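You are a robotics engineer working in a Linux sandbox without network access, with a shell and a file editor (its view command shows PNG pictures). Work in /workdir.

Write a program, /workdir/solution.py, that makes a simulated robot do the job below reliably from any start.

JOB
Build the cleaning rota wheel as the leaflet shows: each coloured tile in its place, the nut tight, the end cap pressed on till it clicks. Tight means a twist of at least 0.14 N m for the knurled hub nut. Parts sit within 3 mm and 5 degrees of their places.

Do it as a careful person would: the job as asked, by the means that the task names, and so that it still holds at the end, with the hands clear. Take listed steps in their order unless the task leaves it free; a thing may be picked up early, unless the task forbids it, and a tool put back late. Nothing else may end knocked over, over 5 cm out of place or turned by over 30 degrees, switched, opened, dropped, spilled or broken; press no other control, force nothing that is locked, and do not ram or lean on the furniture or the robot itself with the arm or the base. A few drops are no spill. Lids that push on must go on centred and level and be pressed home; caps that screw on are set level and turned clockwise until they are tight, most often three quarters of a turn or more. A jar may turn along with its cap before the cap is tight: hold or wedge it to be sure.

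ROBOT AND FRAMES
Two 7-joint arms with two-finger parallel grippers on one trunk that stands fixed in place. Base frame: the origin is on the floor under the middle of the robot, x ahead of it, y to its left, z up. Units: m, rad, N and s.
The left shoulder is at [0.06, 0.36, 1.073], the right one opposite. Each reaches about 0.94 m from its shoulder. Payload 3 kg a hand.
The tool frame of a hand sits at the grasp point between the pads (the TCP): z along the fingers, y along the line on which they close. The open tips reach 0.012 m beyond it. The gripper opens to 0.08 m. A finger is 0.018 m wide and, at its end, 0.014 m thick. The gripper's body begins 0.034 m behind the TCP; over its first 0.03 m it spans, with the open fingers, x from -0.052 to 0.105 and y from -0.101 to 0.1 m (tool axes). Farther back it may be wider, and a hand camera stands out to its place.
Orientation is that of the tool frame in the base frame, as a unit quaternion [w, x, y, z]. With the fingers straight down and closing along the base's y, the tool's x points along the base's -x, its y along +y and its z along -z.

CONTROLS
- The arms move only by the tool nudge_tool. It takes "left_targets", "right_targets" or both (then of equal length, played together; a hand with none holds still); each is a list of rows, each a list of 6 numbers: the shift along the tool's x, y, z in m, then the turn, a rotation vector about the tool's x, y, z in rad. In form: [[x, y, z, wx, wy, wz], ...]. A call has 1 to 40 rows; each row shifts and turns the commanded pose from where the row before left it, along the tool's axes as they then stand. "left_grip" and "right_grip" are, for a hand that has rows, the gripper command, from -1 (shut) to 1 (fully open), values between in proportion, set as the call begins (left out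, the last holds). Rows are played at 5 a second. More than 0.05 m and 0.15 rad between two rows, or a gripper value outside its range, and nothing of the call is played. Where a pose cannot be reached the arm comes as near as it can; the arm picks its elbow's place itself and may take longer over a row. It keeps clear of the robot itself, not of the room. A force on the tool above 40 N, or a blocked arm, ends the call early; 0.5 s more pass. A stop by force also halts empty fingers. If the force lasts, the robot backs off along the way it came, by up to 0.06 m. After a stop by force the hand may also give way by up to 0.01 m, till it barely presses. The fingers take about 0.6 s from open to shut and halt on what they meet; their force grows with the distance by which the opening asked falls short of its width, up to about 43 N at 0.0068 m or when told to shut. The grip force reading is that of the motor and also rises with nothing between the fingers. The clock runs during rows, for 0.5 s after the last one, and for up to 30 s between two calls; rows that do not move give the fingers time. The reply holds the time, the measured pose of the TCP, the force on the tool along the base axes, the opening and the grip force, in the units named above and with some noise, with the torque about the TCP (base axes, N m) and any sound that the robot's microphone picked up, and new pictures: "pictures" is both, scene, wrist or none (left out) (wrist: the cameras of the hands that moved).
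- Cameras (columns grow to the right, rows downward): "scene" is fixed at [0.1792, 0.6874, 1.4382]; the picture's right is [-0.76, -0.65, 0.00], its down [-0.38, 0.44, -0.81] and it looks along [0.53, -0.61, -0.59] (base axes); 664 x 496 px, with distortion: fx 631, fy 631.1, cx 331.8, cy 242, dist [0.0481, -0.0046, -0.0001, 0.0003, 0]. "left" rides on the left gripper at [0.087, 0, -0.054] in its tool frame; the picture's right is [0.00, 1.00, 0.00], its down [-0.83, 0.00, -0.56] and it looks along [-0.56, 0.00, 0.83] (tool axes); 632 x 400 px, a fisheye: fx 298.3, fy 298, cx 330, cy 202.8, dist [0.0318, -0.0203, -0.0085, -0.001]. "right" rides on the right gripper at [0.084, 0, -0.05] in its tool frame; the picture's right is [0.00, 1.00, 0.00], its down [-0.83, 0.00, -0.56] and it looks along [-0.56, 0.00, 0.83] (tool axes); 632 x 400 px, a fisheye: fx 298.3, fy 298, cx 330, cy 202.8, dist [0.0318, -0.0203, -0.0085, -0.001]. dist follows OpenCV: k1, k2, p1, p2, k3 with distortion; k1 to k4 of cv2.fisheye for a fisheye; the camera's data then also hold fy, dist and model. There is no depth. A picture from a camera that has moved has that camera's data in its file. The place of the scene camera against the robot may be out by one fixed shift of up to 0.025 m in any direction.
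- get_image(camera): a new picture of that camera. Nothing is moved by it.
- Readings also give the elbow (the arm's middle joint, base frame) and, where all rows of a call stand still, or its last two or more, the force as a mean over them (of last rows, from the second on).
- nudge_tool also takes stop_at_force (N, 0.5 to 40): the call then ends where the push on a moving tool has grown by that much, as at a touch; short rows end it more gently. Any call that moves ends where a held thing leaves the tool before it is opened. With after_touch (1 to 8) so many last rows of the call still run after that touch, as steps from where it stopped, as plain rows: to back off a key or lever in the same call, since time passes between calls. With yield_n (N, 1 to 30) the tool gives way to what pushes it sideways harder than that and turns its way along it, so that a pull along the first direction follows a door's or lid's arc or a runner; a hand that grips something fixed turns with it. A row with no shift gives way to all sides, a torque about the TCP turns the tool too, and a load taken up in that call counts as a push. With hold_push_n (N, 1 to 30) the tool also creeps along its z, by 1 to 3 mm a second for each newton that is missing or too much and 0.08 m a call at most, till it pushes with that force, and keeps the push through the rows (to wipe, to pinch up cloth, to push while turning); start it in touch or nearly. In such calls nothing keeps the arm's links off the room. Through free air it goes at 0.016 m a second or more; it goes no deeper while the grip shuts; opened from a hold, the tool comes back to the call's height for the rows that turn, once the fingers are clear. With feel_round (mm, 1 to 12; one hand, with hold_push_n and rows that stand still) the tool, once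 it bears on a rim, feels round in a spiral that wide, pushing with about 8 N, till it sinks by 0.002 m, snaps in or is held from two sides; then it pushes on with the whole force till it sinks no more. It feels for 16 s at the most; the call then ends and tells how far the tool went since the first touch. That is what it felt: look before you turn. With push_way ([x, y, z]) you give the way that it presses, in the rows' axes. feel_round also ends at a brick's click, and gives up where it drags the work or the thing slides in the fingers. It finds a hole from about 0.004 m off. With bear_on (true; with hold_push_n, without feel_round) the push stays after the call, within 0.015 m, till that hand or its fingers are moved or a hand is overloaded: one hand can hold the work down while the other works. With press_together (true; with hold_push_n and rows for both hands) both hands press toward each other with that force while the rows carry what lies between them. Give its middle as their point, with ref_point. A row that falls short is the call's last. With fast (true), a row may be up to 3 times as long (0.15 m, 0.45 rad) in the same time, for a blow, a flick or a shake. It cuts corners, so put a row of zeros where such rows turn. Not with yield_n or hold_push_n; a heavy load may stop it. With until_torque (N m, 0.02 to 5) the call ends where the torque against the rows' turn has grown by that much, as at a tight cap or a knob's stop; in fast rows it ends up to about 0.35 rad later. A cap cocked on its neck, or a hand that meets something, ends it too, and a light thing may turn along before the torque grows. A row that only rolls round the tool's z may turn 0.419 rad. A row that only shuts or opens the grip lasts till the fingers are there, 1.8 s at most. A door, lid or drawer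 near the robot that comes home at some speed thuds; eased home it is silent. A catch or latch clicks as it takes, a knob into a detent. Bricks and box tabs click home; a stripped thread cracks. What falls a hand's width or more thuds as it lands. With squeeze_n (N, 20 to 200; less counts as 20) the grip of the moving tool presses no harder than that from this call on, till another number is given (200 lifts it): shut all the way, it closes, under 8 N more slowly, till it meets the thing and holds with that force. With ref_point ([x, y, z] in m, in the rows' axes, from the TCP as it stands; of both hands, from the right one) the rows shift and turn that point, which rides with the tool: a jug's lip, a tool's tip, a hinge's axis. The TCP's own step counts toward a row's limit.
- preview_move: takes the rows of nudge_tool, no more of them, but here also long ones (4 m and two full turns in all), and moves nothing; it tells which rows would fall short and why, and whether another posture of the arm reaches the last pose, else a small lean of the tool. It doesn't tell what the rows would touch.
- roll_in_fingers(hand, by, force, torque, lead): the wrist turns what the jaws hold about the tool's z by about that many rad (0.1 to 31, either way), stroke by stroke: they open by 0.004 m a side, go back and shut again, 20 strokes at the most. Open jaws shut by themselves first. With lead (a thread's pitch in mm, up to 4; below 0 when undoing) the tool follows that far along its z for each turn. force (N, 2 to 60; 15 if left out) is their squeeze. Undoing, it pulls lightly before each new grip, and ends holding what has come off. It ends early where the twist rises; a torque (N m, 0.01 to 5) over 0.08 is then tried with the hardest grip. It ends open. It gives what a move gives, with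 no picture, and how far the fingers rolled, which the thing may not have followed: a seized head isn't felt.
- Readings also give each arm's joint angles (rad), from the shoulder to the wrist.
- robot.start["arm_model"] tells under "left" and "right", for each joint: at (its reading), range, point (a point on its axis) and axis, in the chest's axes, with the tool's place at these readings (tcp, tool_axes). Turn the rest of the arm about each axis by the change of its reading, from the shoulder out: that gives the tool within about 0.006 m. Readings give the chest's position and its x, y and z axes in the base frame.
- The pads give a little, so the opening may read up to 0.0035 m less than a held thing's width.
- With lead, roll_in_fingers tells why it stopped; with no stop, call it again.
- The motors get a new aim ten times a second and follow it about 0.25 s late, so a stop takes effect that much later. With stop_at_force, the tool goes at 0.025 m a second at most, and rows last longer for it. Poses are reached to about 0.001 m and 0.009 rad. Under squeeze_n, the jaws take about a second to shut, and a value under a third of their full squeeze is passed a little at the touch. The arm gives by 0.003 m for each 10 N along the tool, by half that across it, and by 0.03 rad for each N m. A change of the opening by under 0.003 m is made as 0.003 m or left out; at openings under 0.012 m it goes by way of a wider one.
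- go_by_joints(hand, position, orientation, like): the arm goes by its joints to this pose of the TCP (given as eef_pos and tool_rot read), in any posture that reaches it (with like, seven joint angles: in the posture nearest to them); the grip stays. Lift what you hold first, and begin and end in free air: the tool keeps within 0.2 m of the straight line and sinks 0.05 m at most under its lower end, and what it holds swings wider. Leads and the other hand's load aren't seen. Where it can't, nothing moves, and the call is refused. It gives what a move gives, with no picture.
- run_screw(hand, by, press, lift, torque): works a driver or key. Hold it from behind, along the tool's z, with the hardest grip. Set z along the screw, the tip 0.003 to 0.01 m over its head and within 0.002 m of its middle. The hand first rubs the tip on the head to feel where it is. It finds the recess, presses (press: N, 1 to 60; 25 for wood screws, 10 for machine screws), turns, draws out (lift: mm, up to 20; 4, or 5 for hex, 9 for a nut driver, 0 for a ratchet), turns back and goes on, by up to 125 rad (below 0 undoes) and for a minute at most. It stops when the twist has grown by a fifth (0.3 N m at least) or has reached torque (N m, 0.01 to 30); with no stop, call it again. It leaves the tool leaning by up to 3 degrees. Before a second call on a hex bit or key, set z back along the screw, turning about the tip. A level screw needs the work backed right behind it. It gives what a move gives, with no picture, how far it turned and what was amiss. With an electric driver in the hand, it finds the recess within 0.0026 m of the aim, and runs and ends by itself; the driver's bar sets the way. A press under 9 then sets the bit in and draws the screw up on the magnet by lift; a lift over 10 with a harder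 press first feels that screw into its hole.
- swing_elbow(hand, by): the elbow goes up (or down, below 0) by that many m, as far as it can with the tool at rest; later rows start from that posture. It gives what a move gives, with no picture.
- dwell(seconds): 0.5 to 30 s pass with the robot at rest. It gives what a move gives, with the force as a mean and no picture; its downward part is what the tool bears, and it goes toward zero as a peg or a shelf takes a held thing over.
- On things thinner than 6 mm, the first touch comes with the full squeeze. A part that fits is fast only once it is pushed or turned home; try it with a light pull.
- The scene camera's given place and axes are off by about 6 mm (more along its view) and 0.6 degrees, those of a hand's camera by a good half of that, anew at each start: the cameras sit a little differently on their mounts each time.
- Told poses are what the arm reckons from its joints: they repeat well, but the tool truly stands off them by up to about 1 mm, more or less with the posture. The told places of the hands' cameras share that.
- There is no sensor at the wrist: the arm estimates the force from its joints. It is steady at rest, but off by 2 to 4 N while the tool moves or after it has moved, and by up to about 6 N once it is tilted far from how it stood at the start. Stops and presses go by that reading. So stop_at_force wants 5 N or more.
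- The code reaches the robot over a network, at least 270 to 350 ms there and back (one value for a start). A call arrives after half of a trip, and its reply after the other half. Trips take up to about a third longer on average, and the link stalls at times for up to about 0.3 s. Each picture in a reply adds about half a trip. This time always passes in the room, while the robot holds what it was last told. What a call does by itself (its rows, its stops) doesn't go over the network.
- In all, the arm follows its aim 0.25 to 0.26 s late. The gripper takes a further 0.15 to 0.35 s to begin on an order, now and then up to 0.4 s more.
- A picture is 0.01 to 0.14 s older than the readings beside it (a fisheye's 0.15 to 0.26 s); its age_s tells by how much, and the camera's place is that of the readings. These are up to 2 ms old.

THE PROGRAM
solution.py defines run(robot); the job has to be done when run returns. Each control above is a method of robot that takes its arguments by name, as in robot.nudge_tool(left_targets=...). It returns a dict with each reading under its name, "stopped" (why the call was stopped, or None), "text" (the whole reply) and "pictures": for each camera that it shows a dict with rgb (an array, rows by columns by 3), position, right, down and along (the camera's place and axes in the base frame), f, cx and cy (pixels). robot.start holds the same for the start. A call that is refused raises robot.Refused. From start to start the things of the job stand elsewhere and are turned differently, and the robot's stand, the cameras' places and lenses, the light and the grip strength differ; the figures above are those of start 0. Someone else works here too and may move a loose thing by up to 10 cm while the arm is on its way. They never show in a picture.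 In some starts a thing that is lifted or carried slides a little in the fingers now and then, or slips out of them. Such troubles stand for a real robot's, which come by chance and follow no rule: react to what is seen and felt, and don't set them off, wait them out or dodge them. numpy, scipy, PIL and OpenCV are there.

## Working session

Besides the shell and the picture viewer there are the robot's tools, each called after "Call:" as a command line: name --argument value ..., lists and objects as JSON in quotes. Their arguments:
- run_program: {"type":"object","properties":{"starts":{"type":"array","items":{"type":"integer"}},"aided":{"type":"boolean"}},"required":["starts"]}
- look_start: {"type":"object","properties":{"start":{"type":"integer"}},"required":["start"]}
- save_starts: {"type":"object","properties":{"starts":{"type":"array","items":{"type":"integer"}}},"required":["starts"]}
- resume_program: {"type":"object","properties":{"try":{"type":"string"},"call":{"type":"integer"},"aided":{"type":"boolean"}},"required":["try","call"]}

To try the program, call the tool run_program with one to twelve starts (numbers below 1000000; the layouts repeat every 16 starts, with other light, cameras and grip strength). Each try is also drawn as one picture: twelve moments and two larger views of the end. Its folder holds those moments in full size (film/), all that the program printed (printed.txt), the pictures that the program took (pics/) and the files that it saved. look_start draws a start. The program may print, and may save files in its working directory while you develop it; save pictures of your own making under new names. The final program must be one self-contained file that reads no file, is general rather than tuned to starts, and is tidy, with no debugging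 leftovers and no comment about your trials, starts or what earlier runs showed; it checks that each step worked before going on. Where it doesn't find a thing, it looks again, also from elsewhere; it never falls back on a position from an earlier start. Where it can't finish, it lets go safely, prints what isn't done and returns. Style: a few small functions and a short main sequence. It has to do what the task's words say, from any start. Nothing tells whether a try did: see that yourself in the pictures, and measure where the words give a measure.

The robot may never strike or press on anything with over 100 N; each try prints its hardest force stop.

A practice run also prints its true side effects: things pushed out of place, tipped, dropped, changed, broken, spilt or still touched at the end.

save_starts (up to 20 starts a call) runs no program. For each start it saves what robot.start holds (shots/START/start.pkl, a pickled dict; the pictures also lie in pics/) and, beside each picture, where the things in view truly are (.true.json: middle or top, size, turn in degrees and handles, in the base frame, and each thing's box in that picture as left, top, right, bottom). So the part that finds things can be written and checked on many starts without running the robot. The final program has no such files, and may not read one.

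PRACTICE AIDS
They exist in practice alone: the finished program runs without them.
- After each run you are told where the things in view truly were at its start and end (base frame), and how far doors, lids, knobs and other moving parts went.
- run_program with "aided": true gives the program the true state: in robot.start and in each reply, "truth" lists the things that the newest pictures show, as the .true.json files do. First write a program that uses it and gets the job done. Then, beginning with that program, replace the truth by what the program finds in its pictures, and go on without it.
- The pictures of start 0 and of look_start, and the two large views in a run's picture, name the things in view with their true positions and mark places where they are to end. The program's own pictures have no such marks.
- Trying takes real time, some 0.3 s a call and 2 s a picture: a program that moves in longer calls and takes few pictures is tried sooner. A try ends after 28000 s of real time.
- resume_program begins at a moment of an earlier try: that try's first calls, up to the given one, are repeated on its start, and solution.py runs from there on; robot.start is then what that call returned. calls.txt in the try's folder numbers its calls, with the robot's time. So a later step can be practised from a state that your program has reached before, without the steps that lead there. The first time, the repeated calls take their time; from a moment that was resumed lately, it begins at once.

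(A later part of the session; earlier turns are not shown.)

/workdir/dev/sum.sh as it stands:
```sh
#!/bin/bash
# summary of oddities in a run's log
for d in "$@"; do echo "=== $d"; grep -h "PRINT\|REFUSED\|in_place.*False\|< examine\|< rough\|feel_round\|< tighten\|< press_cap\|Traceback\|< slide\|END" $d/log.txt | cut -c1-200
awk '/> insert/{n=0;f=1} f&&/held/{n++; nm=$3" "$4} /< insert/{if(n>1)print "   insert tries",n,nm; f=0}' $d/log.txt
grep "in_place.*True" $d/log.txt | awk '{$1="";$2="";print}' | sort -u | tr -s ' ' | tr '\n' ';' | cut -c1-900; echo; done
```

Call:
run_program --starts '[23,24,25,26,27,28,29,30,31,32,33,34]'

```text
start 23: the program ran to its end; ended at 863 s after 321 calls; force stops 0; side effects: none; picture: runs/027_start23/film.png
truly, at the start (base frame, m): rota base middle [0.711, 0.041, 0.79], turned -82.0 degrees; red chore tile middle [0.767, 0.328, 0.748], turned -69.0 degrees; yellow chore tile middle [0.592, 0.325, 0.748], turned -55.0 degrees; blue chore tile middle [0.688, -0.193, 0.748], turned -77.0 degrees; orange chore tile middle [0.785, -0.183, 0.748], turned -89.0 degrees; green chore tile middle [0.686, 0.305, 0.748], turned -90.0 degrees; purple chore tile middle [0.581, -0.201, 0.748], turned -98.0 degrees; spacer bush middle [0.861, -0.141, 0.749], turned -97.0 degrees; room number wheel middle [0.92, 0.379, 0.749], turned -121.0 degrees; week disc middle [0.852, -0.23, 0.746], turned -90.0 degrees; brass collar middle [0.774, 0.234, 0.745], turned -63.0 degrees; knurled hub nut middle [0.746, -0.329, 0.748], turned -93.0 degrees; end cap middle [0.643, -0.3, 0.748], turned -79.0 degrees
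truly, at the end (base frame, m): rota base middle [0.71, 0.041, 0.79], turned -83.0 degrees; red chore tile middle [0.641, 0.032, 0.762], turned -82.0 degrees; yellow chore tile middle [0.69, -0.033, 0.762], turned -23.0 degrees; blue chore tile middle [0.772, -0.022, 0.762], turned 37.0 degrees; orange chore tile middle [0.804, 0.052, 0.762], turned 97.0 degrees; green chore tile middle [0.754, 0.118, 0.762], turned 157.0 degrees; purple chore tile middle [0.672, 0.108, 0.762], turned -143.0 degrees; room number wheel middle [0.722, 0.043, 0.781], turned -143.0 degrees; week disc middle [0.722, 0.043, 0.797], turned -83.0 degrees; brass collar middle [0.722, 0.042, 0.808], turned -64.0 degrees; knurled hub nut middle [0.722, 0.043, 0.822], turned -87.0 degrees; end cap middle [0.722, 0.043, 0.841], turned -88.0 degrees

start 24: the program ran to its end; ended at 917 s after 365 calls; force stops 0; side effects: none; picture: runs/027_start24/film.png
truly, at the start (base frame, m): rota base middle [0.76, 0.057, 0.79], turned -98.0 degrees; red chore tile middle [0.773, 0.282, 0.748], turned -97.0 degrees; yellow chore tile middle [0.586, 0.314, 0.748], turned -95.0 degrees; blue chore tile middle [0.676, -0.193, 0.748], turned -89.0 degrees; orange chore tile middle [0.744, -0.173, 0.748], turned -93.0 degrees; green chore tile middle [0.669, 0.298, 0.748], turned -92.0 degrees; purple chore tile middle [0.569, -0.182, 0.748], turned -80.0 degrees; spacer bush middle [0.824, -0.143, 0.749], turned -99.0 degrees; room number wheel middle [0.812, 0.425, 0.749], turned -90.0 degrees; week disc middle [0.828, -0.235, 0.746], turned -81.0 degrees; brass collar middle [0.856, 0.255, 0.745], turned -103.0 degrees; knurled hub nut middle [0.756, -0.311, 0.748], turned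 -102.0 degrees; end cap middle [0.706, -0.291, 0.748], turned -111.0 degrees
truly, at the end (base frame, m): rota base middle [0.741, 0.033, 0.79], turned -108.0 degrees; red chore tile middle [0.674, 0.055, 0.762], turned -108.0 degrees; yellow chore tile middle [0.691, -0.025, 0.762], turned -48.0 degrees; blue chore tile middle [0.769, -0.052, 0.762], turned 12.0 degrees; orange chore tile middle [0.831, 0.003, 0.762], turned 72.0 degrees; green chore tile middle [0.814, 0.085, 0.762], turned 132.0 degrees; purple chore tile middle [0.736, 0.11, 0.762], turned -168.0 degrees; room number wheel middle [0.753, 0.029, 0.781], turned -108.0 degrees; week disc middle [0.753, 0.029, 0.797], turned -108.0 degrees; brass collar middle [0.753, 0.03, 0.808], turned -108.0 degrees; knurled hub nut middle [0.753, 0.029, 0.822], turned -71.0 degrees; end cap middle [0.753, 0.029, 0.841], turned -119.0 degrees

start 25: the program ran to its end; ended at 1051 s after 416 calls; force stops 0; side effects: none; picture: runs/027_start25/film.png
truly, at the start (base frame, m): rota base middle [0.682, 0.052, 0.79], turned -85.0 degrees; red chore tile middle [0.774, 0.302, 0.748], turned -101.0 degrees; yellow chore tile middle [0.573, 0.294, 0.748], turned -83.0 degrees; blue chore tile middle [0.692, -0.199, 0.748], turned -88.0 degrees; orange chore tile middle [0.771, -0.182, 0.748], turned -105.0 degrees; green chore tile middle [0.682, 0.318, 0.748], turned -77.0 degrees; purple chore tile middle [0.588, -0.215, 0.748], turned -92.0 degrees; spacer bush middle [0.856, -0.137, 0.749], turned -80.0 degrees; room number wheel middle [0.937, 0.36, 0.749], turned -58.0 degrees; week disc middle [0.857, -0.247, 0.746], turned -80.0 degrees; brass collar middle [0.855,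 0.212, 0.745], turned -65.0 degrees; knurled hub nut middle [0.73, -0.341, 0.748], turned -93.0 degrees; end cap middle [0.637, -0.331, 0.748], turned -124.0 degrees
truly, at the end (base frame, m): rota base middle [0.682, 0.05, 0.79], turned -85.0 degrees; red chore tile middle [0.613, 0.044, 0.762], turned -85.0 degrees; yellow chore tile middle [0.66, -0.023, 0.762], turned -25.0 degrees; blue chore tile middle [0.741, -0.016, 0.762], turned 35.0 degrees; orange chore tile middle [0.776, 0.059, 0.762], turned 95.0 degrees; green chore tile middle [0.729, 0.126, 0.762], turned 155.0 degrees; purple chore tile middle [0.647, 0.119, 0.762], turned -145.0 degrees; room number wheel middle [0.694, 0.051, 0.781], turned -25.0 degrees; week disc middle [0.694, 0.051, 0.797], turned -85.0 degrees; brass collar middle [0.694, 0.051, 0.808], turned -66.0 degrees; knurled hub nut middle [0.694, 0.051, 0.822], turned -50.0 degrees; end cap middle [0.694, 0.051, 0.841], turned -80.0 degrees
the yellow tile is not where it was; looking again
the end cap is not where it was; looking again

start 26: the program ran to its end; ended at 992 s after 412 calls; force stops 0; side effects: none; picture: runs/027_start26/film.png
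truly, at the start (base frame, m): rota base middle [0.761, 0.054, 0.79], turned -101.0 degrees; red chore tile middle [0.757, 0.314, 0.748], turned -86.0 degrees; yellow chore tile middle [0.575, 0.273, 0.748], turned -91.0 degrees; blue chore tile middle [0.674, -0.198, 0.748], turned -90.0 degrees; orange chore tile middle [0.75, -0.191, 0.748], turned -98.0 degrees; green chore tile middle [0.664, 0.296, 0.748], turned -75.0 degrees; purple chore tile middle [0.573, -0.203, 0.748], turned -90.0 degrees; spacer bush middle [0.874, -0.184, 0.749], turned -123.0 degrees; room number wheel middle [0.903, 0.379, 0.749], turned -78.0 degrees; week disc middle [0.837, -0.271, 0.746], turned -95.0 degrees; brass collar middle [0.854, 0.253, 0.745], turned -93.0 degrees; knurled hub nut middle [0.745, -0.294, 0.748], turned -101.0 degrees; end cap middle [0.594, -0.32, 0.748], turned -94.0 degrees
truly, at the end (base frame, m): rota base middle [0.742, 0.058, 0.79], turned -117.0 degrees; red chore tile middle [0.68, 0.089, 0.762], turned -116.0 degrees; yellow chore tile middle [0.684, 0.008, 0.762], turned -57.0 degrees; blue chore tile middle [0.757, -0.03, 0.762], turned 3.0 degrees; orange chore tile middle [0.827, 0.015, 0.762], turned 63.0 degrees; green chore tile middle [0.822, 0.099, 0.762], turned 123.0 degrees; purple chore tile middle [0.747, 0.135, 0.762], turned -177.0 degrees; room number wheel middle [0.754, 0.052, 0.781], turned -117.0 degrees; week disc middle [0.753, 0.053, 0.797], turned -116.0 degrees; brass collar middle [0.754, 0.052, 0.808], turned -109.0 degrees; knurled hub nut middle [0.753, 0.053, 0.822], turned -115.0 degrees; end cap middle [0.753, 0.053, 0.841], turned -85.0 degrees
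the yellow tile slipped out on its way; looking again
the green tile slipped out on its way; looking again

start 27: the program ran to its end; ended at 920 s after 364 calls; force stops 0; side effects: none; picture: runs/027_start27/film.png
truly, at the start (base frame, m): rota base middle [0.721, 0.054, 0.79], turned -100.0 degrees; red chore tile middle [0.763, 0.304, 0.748], turned -86.0 degrees; yellow chore tile middle [0.557, 0.3, 0.748], turned -100.0 degrees; blue chore tile middle [0.684, -0.203, 0.748], turned -76.0 degrees; orange chore tile middle [0.762, -0.188, 0.748], turned -93.0 degrees; green chore tile middle [0.648, 0.294, 0.748], turned -81.0 degrees; purple chore tile middle [0.557, -0.186, 0.748], turned -94.0 degrees; spacer bush middle [0.831, -0.185, 0.749], turned -87.0 degrees; room number wheel middle [0.888, 0.37, 0.749], turned -110.0 degrees; week disc middle [0.904, -0.252, 0.746], turned -122.0 degrees; brass collar middle [0.847, 0.244, 0.745], turned -78.0 degrees; knurled hub nut middle [0.792, -0.332, 0.748], turned -123.0 degrees; end cap middle [0.594, -0.273, 0.748], turned -112.0 degrees
truly, at the end (base frame, m): rota base middle [0.719, 0.056, 0.79], turned -101.0 degrees; red chore tile middle [0.65, 0.07, 0.762], turned -101.0 degrees; yellow chore tile middle [0.676, -0.009, 0.762], turned -41.0 degrees; blue chore tile middle [0.757, -0.025, 0.762], turned 19.0 degrees; orange chore tile middle [0.811, 0.037, 0.762], turned 79.0 degrees; green chore tile middle [0.785, 0.115, 0.762], turned 139.0 degrees; purple chore tile middle [0.704, 0.131, 0.762], turned -161.0 degrees; room number wheel middle [0.73, 0.053, 0.781], turned -101.0 degrees; week disc middle [0.73, 0.053, 0.797], turned -102.0 degrees;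 brass collar middle [0.73, 0.053, 0.808], turned -80.0 degrees; knurled hub nut middle [0.731, 0.053, 0.822], turned -91.0 degrees; end cap middle [0.731, 0.053, 0.841], turned -135.0 degrees

start 28: the program ran to its end; ended at 914 s after 352 calls; force stops 0; side effects: none; picture: runs/027_start28/film.png
truly, at the start (base frame, m): rota base middle [0.747, 0.05, 0.79], turned -90.0 degrees; red chore tile middle [0.76, 0.284, 0.748], turned -86.0 degrees; yellow chore tile middle [0.6, 0.301, 0.748], turned -94.0 degrees; blue chore tile middle [0.687, -0.2, 0.748], turned -102.0 degrees; orange chore tile middle [0.776, -0.167, 0.748], turned -93.0 degrees; green chore tile middle [0.679, 0.306, 0.748], turned -79.0 degrees; purple chore tile middle [0.562, -0.196, 0.748], turned -88.0 degrees; spacer bush middle [0.848, -0.151, 0.749], turned -74.0 degrees; room number wheel middle [0.887, 0.383, 0.749], turned -81.0 degrees; week disc middle [0.835, -0.282, 0.746], turned -114.0 degrees; brass collar middle [0.896, 0.217, 0.745], turned -59.0 degrees; knurled hub nut middle [0.758, -0.323, 0.748], turned -76.0 degrees; end cap middle [0.602, -0.327, 0.748], turned -69.0 degrees
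truly, at the end (base frame, m): rota base middle [0.74, 0.049, 0.79], turned -87.0 degrees; red chore tile middle [0.67, 0.044, 0.762], turned -87.0 degrees; yellow chore tile middle [0.715, -0.024, 0.762], turned -27.0 degrees; blue chore tile middle [0.797, -0.02, 0.762], turned 33.0 degrees; orange chore tile middle [0.834, 0.055, 0.762], turned 93.0 degrees; green chore tile middle [0.788, 0.124, 0.762], turned 153.0 degrees; purple chore tile middle [0.706, 0.118, 0.762], turned -147.0 degrees; room number wheel middle [0.752, 0.049, 0.781], turned -85.0 degrees; week disc middle [0.752, 0.049, 0.797], turned -85.0 degrees; brass collar middle [0.752, 0.05, 0.808], turned -74.0 degrees; knurled hub nut middle [0.752, 0.049, 0.822], turned -69.0 degrees; end cap middle [0.752, 0.049, 0.841], turned -65.0 degrees

start 29: the program ran to its end; ended at 1141 s after 372 calls; force stops 0; side effects: none; picture: runs/027_start29/film.png
truly, at the start (base frame, m): rota base middle [0.69, 0.065, 0.79], turned -90.0 degrees; red chore tile middle [0.785, 0.296, 0.748], turned -96.0 degrees; yellow chore tile middle [0.559, 0.292, 0.748], turned -93.0 degrees; blue chore tile middle [0.696, -0.193, 0.748], turned -89.0 degrees; orange chore tile middle [0.78, -0.164, 0.748], turned -87.0 degrees; green chore tile middle [0.666, 0.325, 0.748], turned -91.0 degrees; purple chore tile middle [0.59, -0.203, 0.748], turned -107.0 degrees; spacer bush middle [0.857, -0.043, 0.749], turned -107.0 degrees; room number wheel middle [0.924, 0.359, 0.749], turned -73.0 degrees; week disc middle [0.829, -0.282, 0.746], turned -107.0 degrees; brass collar middle [0.723, 0.284, 0.745], turned -104.0 degrees; knurled hub nut middle [0.714, -0.292, 0.748], turned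 -78.0 degrees; end cap middle [0.582, -0.301, 0.748], turned -115.0 degrees
truly, at the end (base frame, m): rota base middle [0.687, 0.063, 0.79], turned -95.0 degrees; red chore tile middle [0.617, 0.069, 0.762], turned -95.0 degrees; yellow chore tile middle [0.652, -0.006, 0.762], turned -35.0 degrees; blue chore tile middle [0.734, -0.013, 0.762], turned 25.0 degrees; orange chore tile middle [0.781, 0.056, 0.762], turned 85.0 degrees; green chore tile middle [0.746, 0.13, 0.762], turned 145.0 degrees; purple chore tile middle [0.663, 0.137, 0.762], turned -155.0 degrees; room number wheel middle [0.699, 0.062, 0.781], turned -92.0 degrees; week disc middle [0.699, 0.062, 0.797], turned -92.0 degrees; brass collar middle [0.699, 0.062, 0.808], turned -109.0 degrees; knurled hub nut middle [0.699, 0.062, 0.822], turned -90.0 degrees; end cap middle [0.699, 0.062, 0.841], turned -121.0 degrees
the base is not where it was; looking again

start 30: the program ran to its end; ended at 938 s after 384 calls; force stops 0; side effects: none; picture: runs/027_start30/film.png
truly, at the start (base frame, m): rota base middle [0.683, 0.066, 0.79], turned -88.0 degrees; red chore tile middle [0.765, 0.288, 0.748], turned -86.0 degrees; yellow chore tile middle [0.583, 0.316, 0.748], turned -104.0 degrees; blue chore tile middle [0.678, -0.164, 0.748], turned -94.0 degrees; orange chore tile middle [0.771, -0.175, 0.748], turned -90.0 degrees; green chore tile middle [0.678, 0.327, 0.748], turned -73.0 degrees; purple chore tile middle [0.589, -0.174, 0.748], turned -64.0 degrees; spacer bush middle [0.83, -0.172, 0.749], turned -96.0 degrees; room number wheel middle [0.88, 0.354, 0.749], turned -89.0 degrees; week disc middle [0.839, -0.26, 0.746], turned -91.0 degrees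; brass collar middle [0.857, 0.209, 0.745], turned -103.0 degrees; knurled hub nut middle [0.732, -0.281, 0.748], turned -96.0 degrees; end cap middle [0.648, -0.296, 0.748], turned -124.0 degrees
truly, at the end (base frame, m): rota base middle [0.679, 0.069, 0.79], turned -88.0 degrees; red chore tile middle [0.609, 0.066, 0.762], turned -88.0 degrees; yellow chore tile middle [0.652, -0.003, 0.762], turned -28.0 degrees; blue chore tile middle [0.735, 0.0, 0.762], turned 32.0 degrees; orange chore tile middle [0.773, 0.074, 0.762], turned 92.0 degrees; green chore tile middle [0.729, 0.143, 0.762], turned 152.0 degrees; purple chore tile middle [0.647, 0.14, 0.762], turned -148.0 degrees; room number wheel middle [0.691, 0.069, 0.781], turned -87.0 degrees; week disc middle [0.691, 0.07, 0.797], turned -88.0 degrees; brass collar middle [0.691, 0.07, 0.808], turned -114.0 degrees; knurled hub nut middle [0.691, 0.07, 0.822], turned -101.0 degrees; end cap middle [0.691, 0.07, 0.841], turned -127.0 degrees
the yellow tile is not where it was; looking again

start 31: the program ran to its end; ended at 911 s after 373 calls; force stops 0; side effects: none; picture: runs/027_start31/film.png
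truly, at the start (base frame, m): rota base middle [0.722, 0.051, 0.79], turned -97.0 degrees; red chore tile middle [0.76, 0.293, 0.748], turned -99.0 degrees; yellow chore tile middle [0.602, 0.299, 0.748], turned -107.0 degrees; blue chore tile middle [0.681, -0.208, 0.748], turned -96.0 degrees; orange chore tile middle [0.766, -0.196, 0.748], turned -96.0 degrees; green chore tile middle [0.681, 0.271, 0.748], turned -91.0 degrees; purple chore tile middle [0.601, -0.211, 0.748], turned -105.0 degrees; spacer bush middle [0.835, -0.183, 0.749], turned -97.0 degrees; room number wheel middle [0.937, 0.362, 0.749], turned -88.0 degrees; week disc middle [0.876, -0.258, 0.746], turned -54.0 degrees; brass collar middle [0.837, 0.261, 0.745], turned -90.0 degrees; knurled hub nut middle [0.76, -0.336, 0.748], turned -70.0 degrees; end cap middle [0.683, -0.345, 0.748], turned -113.0 degrees
truly, at the end (base frame, m): rota base middle [0.72, 0.053, 0.79], turned -101.0 degrees; red chore tile middle [0.651, 0.066, 0.762], turned -101.0 degrees; yellow chore tile middle [0.678, -0.011, 0.762], turned -42.0 degrees; blue chore tile middle [0.757, -0.028, 0.762], turned 19.0 degrees; orange chore tile middle [0.813, 0.033, 0.762], turned 79.0 degrees; green chore tile middle [0.787, 0.112, 0.762], turned 139.0 degrees; purple chore tile middle [0.705, 0.128, 0.762], turned -161.0 degrees; room number wheel middle [0.732, 0.051, 0.781], turned -102.0 degrees; week disc middle [0.732, 0.05, 0.797], turned -101.0 degrees; brass collar middle [0.732, 0.05, 0.808], turned -94.0 degrees; knurled hub nut middle [0.732, 0.05, 0.822], turned -46.0 degrees; end cap middle [0.732, 0.05, 0.841], turned -72.0 degrees

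start 32: the program ran to its end; ended at 1002 s after 390 calls; force stops 0; side effects: none; picture: runs/027_start32/film.png
truly, at the start (base frame, m): rota base middle [0.681, 0.038, 0.79], turned -91.0 degrees; red chore tile middle [0.756, 0.269, 0.748], turned -89.0 degrees; yellow chore tile middle [0.597, 0.328, 0.748], turned -118.0 degrees; blue chore tile middle [0.674, -0.193, 0.748], turned -90.0 degrees; orange chore tile middle [0.762, -0.176, 0.748], turned -90.0 degrees; green chore tile middle [0.687, 0.269, 0.748], turned -91.0 degrees; purple chore tile middle [0.593, -0.204, 0.748], turned -102.0 degrees; spacer bush middle [0.853, -0.138, 0.749], turned -113.0 degrees; room number wheel middle [0.884, 0.345, 0.749], turned -83.0 degrees; week disc middle [0.837, -0.287, 0.746], turned -86.0 degrees; brass collar middle [0.862, 0.217, 0.745], turned -108.0 degrees; knurled hub nut middle [0.839, -0.212, 0.748], turned -88.0 degrees; end cap middle [0.572, -0.318, 0.748], turned -55.0 degrees; leaflet middle [1.015, -0.002, 0.873], turned -88.0 degrees
truly, at the end (base frame, m): rota base middle [0.679, 0.039, 0.79], turned -91.0 degrees; red chore tile middle [0.61, 0.04, 0.762], turned -91.0 degrees; yellow chore tile middle [0.65, -0.032, 0.762], turned -31.0 degrees; blue chore tile middle [0.731, -0.033, 0.762], turned 29.0 degrees; orange chore tile middle [0.773, 0.038, 0.762], turned 89.0 degrees; green chore tile middle [0.734, 0.109, 0.762], turned 149.0 degrees; purple chore tile middle [0.651, 0.111, 0.762], turned -151.0 degrees; room number wheel middle [0.692, 0.039, 0.781], turned -90.0 degrees; week disc middle [0.692, 0.038, 0.797], turned -91.0 degrees; brass collar middle [0.691, 0.039, 0.808], turned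 -110.0 degrees; knurled hub nut middle [0.691, 0.039, 0.822], turned -76.0 degrees; end cap middle [0.691, 0.039, 0.841], turned -57.0 degrees
the room number wheel slipped out on its way; looking again
the room number wheel slipped out on its way; looking again

start 33: the program ran to its end; ended at 1017 s after 399 calls; force stops 0; side effects: none; picture: runs/027_start33/film.png
truly, at the start (base frame, m): rota base middle [0.689, 0.061, 0.79], turned -96.0 degrees; red chore tile middle [0.764, 0.313, 0.748], turned -93.0 degrees; yellow chore tile middle [0.587, 0.285, 0.748], turned -92.0 degrees; blue chore tile middle [0.687, -0.173, 0.748], turned -102.0 degrees; orange chore tile middle [0.772, -0.168, 0.748], turned -75.0 degrees; green chore tile middle [0.696, 0.31, 0.748], turned -89.0 degrees; purple chore tile middle [0.582, -0.167, 0.748], turned -71.0 degrees; spacer bush middle [0.845, -0.134, 0.749], turned -98.0 degrees; room number wheel middle [0.902, 0.369, 0.749], turned -72.0 degrees; week disc middle [0.823, -0.286, 0.746], turned -108.0 degrees; brass collar middle [0.866, 0.107, 0.745], turned -105.0 degrees; knurled hub nut middle [0.733, -0.29, 0.748], turned -117.0 degrees; end cap middle [0.618, -0.334, 0.748], turned -109.0 degrees; leaflet middle [1.027, -0.009, 0.873], turned -98.0 degrees
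truly, at the end (base frame, m): rota base middle [0.688, 0.062, 0.79], turned -97.0 degrees; red chore tile middle [0.618, 0.071, 0.762], turned -97.0 degrees; yellow chore tile middle [0.65, -0.005, 0.762], turned -37.0 degrees; blue chore tile middle [0.731, -0.016, 0.762], turned 23.0 degrees; orange chore tile middle [0.782, 0.05, 0.762], turned 83.0 degrees; green chore tile middle [0.75, 0.126, 0.762], turned 143.0 degrees; purple chore tile middle [0.668, 0.136, 0.762], turned -157.0 degrees; room number wheel middle [0.7, 0.06, 0.781], turned -98.0 degrees; week disc middle [0.7, 0.06, 0.797], turned -97.0 degrees; brass collar middle [0.7, 0.06, 0.808], turned -118.0 degrees; knurled hub nut middle [0.7, 0.06, 0.822], turned -125.0 degrees; end cap middle [0.7, 0.06, 0.842], turned -66.0 degrees
the fingers met something beside the green tile; looking again

start 34: the program ran to its end; ended at 966 s after 381 calls; force stops 0; side effects: none; picture: runs/027_start34/film.png
truly, at the start (base frame, m): rota base middle [0.684, 0.045, 0.79], turned -96.0 degrees; red chore tile middle [0.759, 0.298, 0.748], turned -80.0 degrees; yellow chore tile middle [0.573, 0.277, 0.748], turned -112.0 degrees; blue chore tile middle [0.696, -0.185, 0.748], turned -91.0 degrees; orange chore tile middle [0.767, -0.191, 0.748], turned -86.0 degrees; green chore tile middle [0.681, 0.3, 0.748], turned -84.0 degrees; purple chore tile middle [0.623, -0.192, 0.748], turned -83.0 degrees; spacer bush middle [0.88, -0.112, 0.749], turned -112.0 degrees; room number wheel middle [0.89, 0.368, 0.749], turned -105.0 degrees; week disc middle [0.849, -0.277, 0.746], turned -97.0 degrees; brass collar middle [0.832, 0.23, 0.745], turned -86.0 degrees; knurled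 hub nut middle [0.857, -0.183, 0.748], turned -98.0 degrees; end cap middle [0.555, -0.198, 0.748], turned -104.0 degrees
truly, at the end (base frame, m): rota base middle [0.682, 0.045, 0.79], turned -96.0 degrees; red chore tile middle [0.613, 0.052, 0.762], turned -96.0 degrees; yellow chore tile middle [0.646, -0.023, 0.762], turned -36.0 degrees; blue chore tile middle [0.727, -0.032, 0.762], turned 24.0 degrees; orange chore tile middle [0.776, 0.035, 0.762], turned 84.0 degrees; green chore tile middle [0.742, 0.11, 0.762], turned 144.0 degrees; purple chore tile middle [0.661, 0.119, 0.762], turned -156.0 degrees; room number wheel middle [0.694, 0.043, 0.781], turned -96.0 degrees; week disc middle [0.694, 0.044, 0.797], turned -96.0 degrees; brass collar middle [0.694, 0.044, 0.808], turned -87.0 degrees; knurled hub nut middle [0.694, 0.044, 0.822], turned -91.0 degrees; end cap middle [0.694, 0.044, 0.841], turned -112.0 degrees
the orange tile is not where it was; looking again
```

```bash
cd /workdir; dev/sum.sh runs/027_* | cut -c1-230 | grep -v "^ in_place"
```

```text
=== runs/027_start23
[206]   . nudge r 3 {'hold_push_n': 5, 'feel_round': 2, 'push_way': [-0.6360152338020963, 0.004248040825949595, 0.7716648083985725]} t=459.3 [0.7186, 0.0411, 0.7773] F [1.4, 2.3, 2.2] op 0.0364  the r
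[292] < tighten <class 'numpy.bool'> cpu 0.4
[319] < press_cap True cpu 0.7
[321] END cpu 22.79082477
 blue tile True [ 0.08 0.17 -0.26] r[-0.98 -0.58 -0.02]; brass collar True [ 0.32 -0.02 -0.56] r[0.1 0.11 0. ]; end cap True [ 0.24 -0.25 1.4 ] r[-0.61 0.73 0. ]; green tile True [ 0.05 -0.94 -0. ] r[ 0.25 0.08 -0.11]; hub nut Tru

=== runs/027_start24
[197] < slide_base checkpoint 197 cpu 0.2
[271]   . nudge r 3 {'hold_push_n': 5, 'feel_round': 2, 'push_way': [-0.6460906790075928, 0.0066357810192264055, 0.7632318133501594]} t=558.2 [0.6722, 0.0444, 0.8086] F [3.4, -0.5, 3.5] op 0.0524  the
[289]   . nudge l 3 {'hold_push_n': 5, 'feel_round': 2, 'push_way': [-0.6424018198635102, 0.0008499362547809142, 0.7663675224358172]} t=595.7 [0.6729, 0.0528, 0.8198] F [-0.7, 0.2, 1.1] op 0.0246  the
[326] < tighten <class 'numpy.bool'> cpu 0.4
[337] < slide_base checkpoint 337 cpu 0.1
[363] < press_cap True cpu 0.6
[365] END cpu 27.227328445
   insert tries 2 purple tile
   insert tries 2 green tile
 blue tile True [ 0.2 -0.22 0.35] r[-0.24 -0.33 -0.2 ]; brass collar True [ 0.05 0.46 -0.54] r[-0.37 -0.2 0. ]; end cap True [-0.03 -0.88 0.78] r[-0.31 -0.18 -0. ]; green tile True [0.09 0.66 0.05] r[-1.33 -0.76 -0.29]; hub nut Tr

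=== runs/027_start25
[69] PRINT the yellow tile is not where it was; looking again
[107] < examine middle [566.53 393.58 748.  ] tilt 0 toward 26 h -174 TRUE [] cpu 2.1
[262]   . nudge r 3 {'hold_push_n': 5, 'feel_round': 2, 'push_way': [-0.6452535573584699, -0.002590440554786355, 0.7639640936156434]} t=573.2 [0.6918, 0.0467, 0.7759] F [1.1, 2.7, -0.2] op 0.0362  the
[281]   . nudge l 3 {'hold_push_n': 5, 'feel_round': 2, 'push_way': [-0.6393730574247491, 0.0013976044779332175, 0.7688954026010639]} t=620.5 [0.6887, 0.0482, 0.7936] F [-0.8, -0.4, -0.7] op 0.0331  t
[317]   . nudge l 3 {'hold_push_n': 5, 'feel_round': 2, 'push_way': [-0.637057804271555, -0.0014817762517861377, 0.7708146069943437]} t=696.2 [0.6895, 0.0571, 0.8196] F [0.3, -0.3, 0.1] op 0.0246  the
[354] < tighten <class 'numpy.bool'> cpu 0.4
[360] PRINT the end cap is not where it was; looking again
[383] < examine middle [ 636.91 -331.62  747.75] tilt 1 toward -154 h -0 TRUE [] cpu 1.9
[414] < press_cap True cpu 0.6
[416] END cpu 42.279552782
   insert tries 2 red tile
   insert tries 2 green tile
   insert tries 2 orange tile
 blue tile True [-0.52 -0.55 -0.58] r[-0.95 -0.16 0.13]; brass collar True [-0.76 0.32 -0.6 ] r[ 0.16 0.38 -0. ]; end cap True [ 0.3 -0.18 1.85] r[ 0.04 -0.08 -0. ]; green tile True [ 0.13 -1.02 0.24] r[0.19 0.13 0.01]; hub nut Tr

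=== runs/027_start26
[88] PRINT the yellow tile slipped out on its way; looking again
[110] < examine middle [745.45 460.26 748.  ] tilt 0 toward -44 h -91 TRUE [] cpu 2.7
[193] PRINT the green tile slipped out on its way; looking again
[215] < examine middle [666.49 291.01 748.  ] tilt 1 toward 68 h -171 TRUE [] cpu 2.3
[243] < slide_base checkpoint 243 cpu 0.2
[293]   . nudge l 3 {'hold_push_n': 5, 'feel_round': 2, 'push_way': [-0.5697637338744747, -0.007827221336425993, 0.8217712711987246]} t=597.3 [0.6679, 0.0507, 0.7937] F [-1.2, 0.4, -2.0] op 0.0324  th
[311]   . nudge r 3 {'hold_push_n': 5, 'feel_round': 2, 'push_way': [-0.6449959109895407, 0.00275133417712925, 0.7641810681814998]} t=638.0 [0.6717, 0.043, 0.8068] F [0.3, 0.2, 1.1] op 0.0528  the rig
[373] < tighten <class 'numpy.bool'> cpu 0.4
[384] < slide_base checkpoint 384 cpu 0.2
[410] < press_cap True cpu 0.6
[412] END cpu 36.840208782
   insert tries 2 hub nut
 blue tile True [0.03 0.52 0.25] r[-0.26 -0.39 -0.25]; brass collar True [0.28 0.07 0.63] r[0.43 0.22 0. ]; end cap True [ 0.03 -0.44 2.37] r[-0.73 -0.46 0. ]; green tile True [-0.42 0.82 -0.68] r[-0.51 -0.26 -0.58]; hub nut True 

=== runs/027_start27
[173] < slide_base checkpoint 173 cpu 0.1
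[220]   . nudge r 3 {'hold_push_n': 5, 'feel_round': 2, 'push_way': [-0.6453084250624457, -0.0003684181546055876, 0.7639220515284849]} t=459.5 [0.6687, 0.0456, 0.7768] F [0.2, 0.7, 2.8] op 0.0359  the
[319] < tighten <class 'numpy.bool'> cpu 0.4
[330] < slide_base checkpoint 330 cpu 0.1
[362] < press_cap True cpu 0.7
[364] END cpu 26.487065842
   insert tries 2 brass collar
 blue tile True [-0.07 -0.24 0.01] r[-0.29 -0.73 0.21]; brass collar True [-0.16 -0.14 -0.27] r[-0.27 0.15 0. ]; end cap True [0.21 0.07 3.84] r[-0.61 -0.69 -0. ]; green tile True [ 0.17 -0.09 -0.5 ] r[-0.49 -0.51 -0.16]; hub nut 

=== runs/027_start28
[162] < slide_base checkpoint 162 cpu 0.1
[226]   . nudge l 3 {'hold_push_n': 5, 'feel_round': 2, 'push_way': [-0.5661586253761771, 0.003494806329482625, 0.8242889039899041]} t=482.8 [0.666, 0.0475, 0.7941] F [-1.9, -2.0, 1.0] op 0.0335  the 
[249]   . nudge r 3 {'hold_push_n': 5, 'feel_round': 2, 'push_way': [-0.6490283647553676, 0.007113668834737019, 0.7607309494549851]} t=530.1 [0.6711, 0.0427, 0.8081] F [-1.9, 0.0, -1.0] op 0.053  the 
[289]   . nudge r 3 {'hold_push_n': 5, 'feel_round': 2, 'push_way': [-0.6508982269507095, -0.00082216196590712, 0.7591645554174173]} t=608.0 [0.6685, 0.0423, 0.8379] F [-0.3, 0.2, -2.3] op 0.0305  the
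[307] < tighten <class 'numpy.bool'> cpu 0.4
[318] < slide_base checkpoint 318 cpu 0.1
[350] < press_cap True cpu 0.6
[352] END cpu 24.543988691
   insert tries 2 week disc
   insert tries 3 nudge r
 blue tile True [-0.19 0.04 -0.46] r[-1.23 -0.32 0.37]; brass collar True [-0.51 0.28 0.31] r[0.15 0.26 0. ]; end cap True [0.18 0.1 1.85] r[ 0.25 0.43 -0. ]; green tile True [-0.63 -0.24 -0.42] r[ 1.51 1.74 -0.12]; hub nut True [

=== runs/027_start29
[169] < slide_base checkpoint 169 cpu 0.1
[233]   . nudge l 3 {'hold_push_n': 5, 'feel_round': 2, 'push_way': [-0.6453190251625762, -0.010039442093289566, 0.7638472133651321]} t=505.6 [0.6656, 0.0479, 0.7949] F [2.0, -1.3, 1.1] op 0.0325  the
[271]   . nudge l 3 {'hold_push_n': 5, 'feel_round': 2, 'push_way': [-0.6338652526575143, -0.006596932426422231, 0.7734153618567363]} t=579.8 [0.668, 0.0553, 0.819] F [1.8, -3.1, -0.7] op 0.0242  the 
[313] < tighten False cpu 0.7
[318] PRINT the base is not where it was; looking again
[332] < tighten <class 'numpy.bool'> cpu 0.2
[343] < slide_base checkpoint 343 cpu 0.1
[370] < press_cap True cpu 0.7
[372] END cpu 27.149784511
 blue tile True [ 0.26 -0.22 -0.66] r[-1.37 -0.53 0.2 ]; brass collar True [0.25 0.29 0.06] r[-0.45 0.47 0. ]; end cap True [ 0.35 -0.53 1. ] r[-0.74 -0.01 -0. ]; green tile True [-0.05 0.08 -0.47] r[-0.62 -0.25 -0.23]; hub nut Tr

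=== runs/027_start30
[68] PRINT the yellow tile is not where it was; looking again
[94] < examine middle [596.96 396.54 748.  ] tilt 1 toward 21 h 158 TRUE [] cpu 2.2
[199] < slide_base checkpoint 199 cpu 0.1
[284]   . nudge r 3 {'hold_push_n': 5, 'feel_round': 2, 'push_way': [-0.6410244870814017, 0.003082261992269242, 0.7675142387102902]} t=587.8 [0.6711, 0.046, 0.8082] F [-0.6, 0.5, -1.0] op 0.0527  the 
[342] < tighten <class 'numpy.bool'> cpu 0.4
[353] < slide_base checkpoint 353 cpu 0.1
[382] < press_cap True cpu 0.7
[384] END cpu 35.079199833
   insert tries 2 room number
   insert tries 2 hub nut
 blue tile True [ 0.18 0.05 -0.73] r[-2.05 0.44 0.3 ]; brass collar True [-0.62 0.09 -0.53] r[ 0.02 0.3 -0. ]; end cap True [-0.02 -0.46 2.95] r[-0.63 1.14 -0.01]; green tile True [-0.22 0.28 -0.41] r[0.55 0.72 0.27]; hub nut True

=== runs/027_start31
[168] < slide_base checkpoint 168 cpu 0.1
[270]   . nudge r 3 {'hold_push_n': 5, 'feel_round': 2, 'push_way': [-0.6375563332989719, 0.0007866395379447777, 0.7704033379137238]} t=549.9 [0.6699, 0.0518, 0.8086] F [1.2, -2.0, 1.2] op 0.0526  the
[292]   . nudge l 3 {'hold_push_n': 5, 'feel_round': 2, 'push_way': [-0.6410718804416428, -0.002576481802097297, 0.7674765181088865]} t=591.0 [0.6701, 0.0544, 0.8197] F [-2.6, -0.3, 2.4] op 0.0249  th
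[328] < tighten <class 'numpy.bool'> cpu 0.4
[339] < slide_base checkpoint 339 cpu 0.1
[371] < press_cap True cpu 0.5
[373] END cpu 26.641366147
   insert tries 5 orange tile
 blue tile True [-0.53 -0.48 -0.5 ] r[-0.93 -0.28 0.02]; brass collar True [-0.29 -0.33 -0.32] r[-0.03 0.49 0. ]; end cap True [ 0.16 -0.42 1.64] r[ 0.09 0.56 -0. ]; green tile True [-0.13 0.54 -1.11] r[-0.69 -0.28 -0.32]; hub nut

=== runs/027_start32
[215] PRINT the room number wheel slipped out on its way; looking again
[237] < examine middle [859.64 307.97 749.5 ] tilt 0 toward -157 h 6 TRUE [] cpu 2.6
[248] PRINT the room number wheel slipped out on its way; looking again
[266] < examine middle [860.74 310.91 749.5 ] tilt 0 toward -126 h 6 TRUE [] cpu 1.9
[299]   . nudge r 3 {'hold_push_n': 5, 'feel_round': 2, 'push_way': [-0.6410362022977841, 0.006594232745623985, 0.7674823147396497]} t=654.8 [0.6912, 0.0334, 0.8076] F [-0.2, -1.6, 2.3] op 0.0528  the
[318]   . nudge l 3 {'hold_push_n': 5, 'feel_round': 2, 'push_way': [-0.6418094596297016, -0.004189304575440644, 0.766852702451393]} t=695.8 [0.6903, 0.0436, 0.8194] F [2.1, -1.5, 0.1] op 0.0244  the 
[357] < tighten <class 'numpy.bool'> cpu 0.4
[388] < press_cap True cpu 0.6
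[390] END cpu 30.64258574
 blue tile True [ 0.2 -0.49 -0.38] r[-0.43 -0.71 0.5 ]; brass collar True [-0.45 0.43 -0.03] r[ 0.8 -0.07 0. ]; end cap True [-0.01 -0.55 2.6 ] r[-0.5 0.12 -0. ]; green tile True [ 0.46 -0.57 0.08] r[-2.04 -1.24 -0.27]; hub nut Tr

=== runs/027_start33
[154] PRINT the fingers met something beside the green tile; looking again
[180] < examine middle [639.2  319.37 748.  ] tilt 1 toward 41 h 164 TRUE [] cpu 2.1
[209] < slide_base checkpoint 209 cpu 0.1
[252]   . nudge r 3 {'hold_push_n': 5, 'feel_round': 2, 'push_way': [-0.5639805594262991, -0.004360334352276979, 0.8257765533566177]} t=549.0 [0.6666, 0.0478, 0.7765] F [-3.3, -8.6, 5.3] op 0.0365  th
[274]   . nudge l 3 {'hold_push_n': 5, 'feel_round': 2, 'push_way': [-0.6371964690945806, -0.0007077805880179588, 0.7707010826643739]} t=598.6 [0.6687, 0.0538, 0.7944] F [3.0, -1.1, 2.2] op 0.033  the
[293]   . nudge r 3 {'hold_push_n': 5, 'feel_round': 2, 'push_way': [-0.6448113655564054, 0.00830021545367765, 0.7642966762146137]} t=653.1 [0.6685, 0.0445, 0.8087] F [1.9, -2.8, -0.8] op 0.0525  the 
[347] < tighten False cpu 0.4
[358] < tighten <class 'numpy.bool'> cpu 0.1
[369] < slide_base checkpoint 369 cpu 0.1
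[397] < press_cap True cpu 0.6
[399] END cpu 34.066050695
   insert tries 2 blue tile
 blue tile True [ 0.11 -0.09 -0.06] r[-0.69 -0.82 0.51]; brass collar True [ 0.03 -0.03 1.68] r[ 0.03 0.33 -0. ]; end cap True [ 0.42 -0.19 1. ] r[-0.2 0.49 -0. ]; green tile True [-0.48 0.27 -0.06] r[-0.99 -0.59 -0.33]; hub nut T

=== runs/027_start34
[179] PRINT the orange tile is not where it was; looking again
[205] < examine middle [ 610.5 -211.7  748. ] tilt 2 toward 67 h 59 TRUE [] cpu 3.1
[257]   . nudge r 3 {'hold_push_n': 5, 'feel_round': 2, 'push_way': [-0.6314990049059288, 0.00620170241634263, 0.7753518850753901]} t=524.5 [0.6906, 0.041, 0.7768] F [-0.4, -1.1, 3.6] op 0.0365  the r
[276]   . nudge l 3 {'hold_push_n': 5, 'feel_round': 2, 'push_way': [-0.6426085114715838, -0.0019142618502394626, 0.7661922973939663]} t=570.9 [0.6894, 0.0427, 0.795] F [-0.9, 0.6, 1.2] op 0.0324  the
[298]   . nudge r 3 {'hold_push_n': 5, 'feel_round': 2, 'push_way': [-0.6499935000649992, 0.0028559714402858205, 0.7599344006559934]} t=615.0 [0.6938, 0.0383, 0.8283] F [-0.3, -1.1, 2.1] op 0.0524  th
[299]   . nudge r 3 {'hold_push_n': 5, 'feel_round': 2, 'push_way': [-0.6520184649257316, 0.010097569211004909, 0.7581358456714213]} t=632.0 [0.6932, 0.0384, 0.8067] F [0.4, -1.1, 4.1] op 0.0524  the 
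[317]   . nudge l 3 {'hold_push_n': 5, 'feel_round': 2, 'push_way': [-0.6317945517571073, 0.002618308960457172, 0.7751314655129306]} t=667.8 [0.6915, 0.048, 0.8199] F [0.0, 1.2, -0.6] op 0.0245  the l
[354] < tighten <class 'numpy.bool'> cpu 0.4
[379] < press_cap True cpu 0.6
[381] END cpu 32.163760494
   insert tries 5 orange tile
 blue tile True [ 0.6 -1. -0.15] r[ 0.21 -1.03 0.29]; brass collar True [-0.45 -0.14 0.79] r[ 0.31 -0.14 0. ]; end cap True [-0.01 -0.06 3.1 ] r[-0.72 0.37 -0. ]; green tile True [-0.03 0.36 -0.59] r[-0.98 -0.66 -0.51]; hub nut Tr
```

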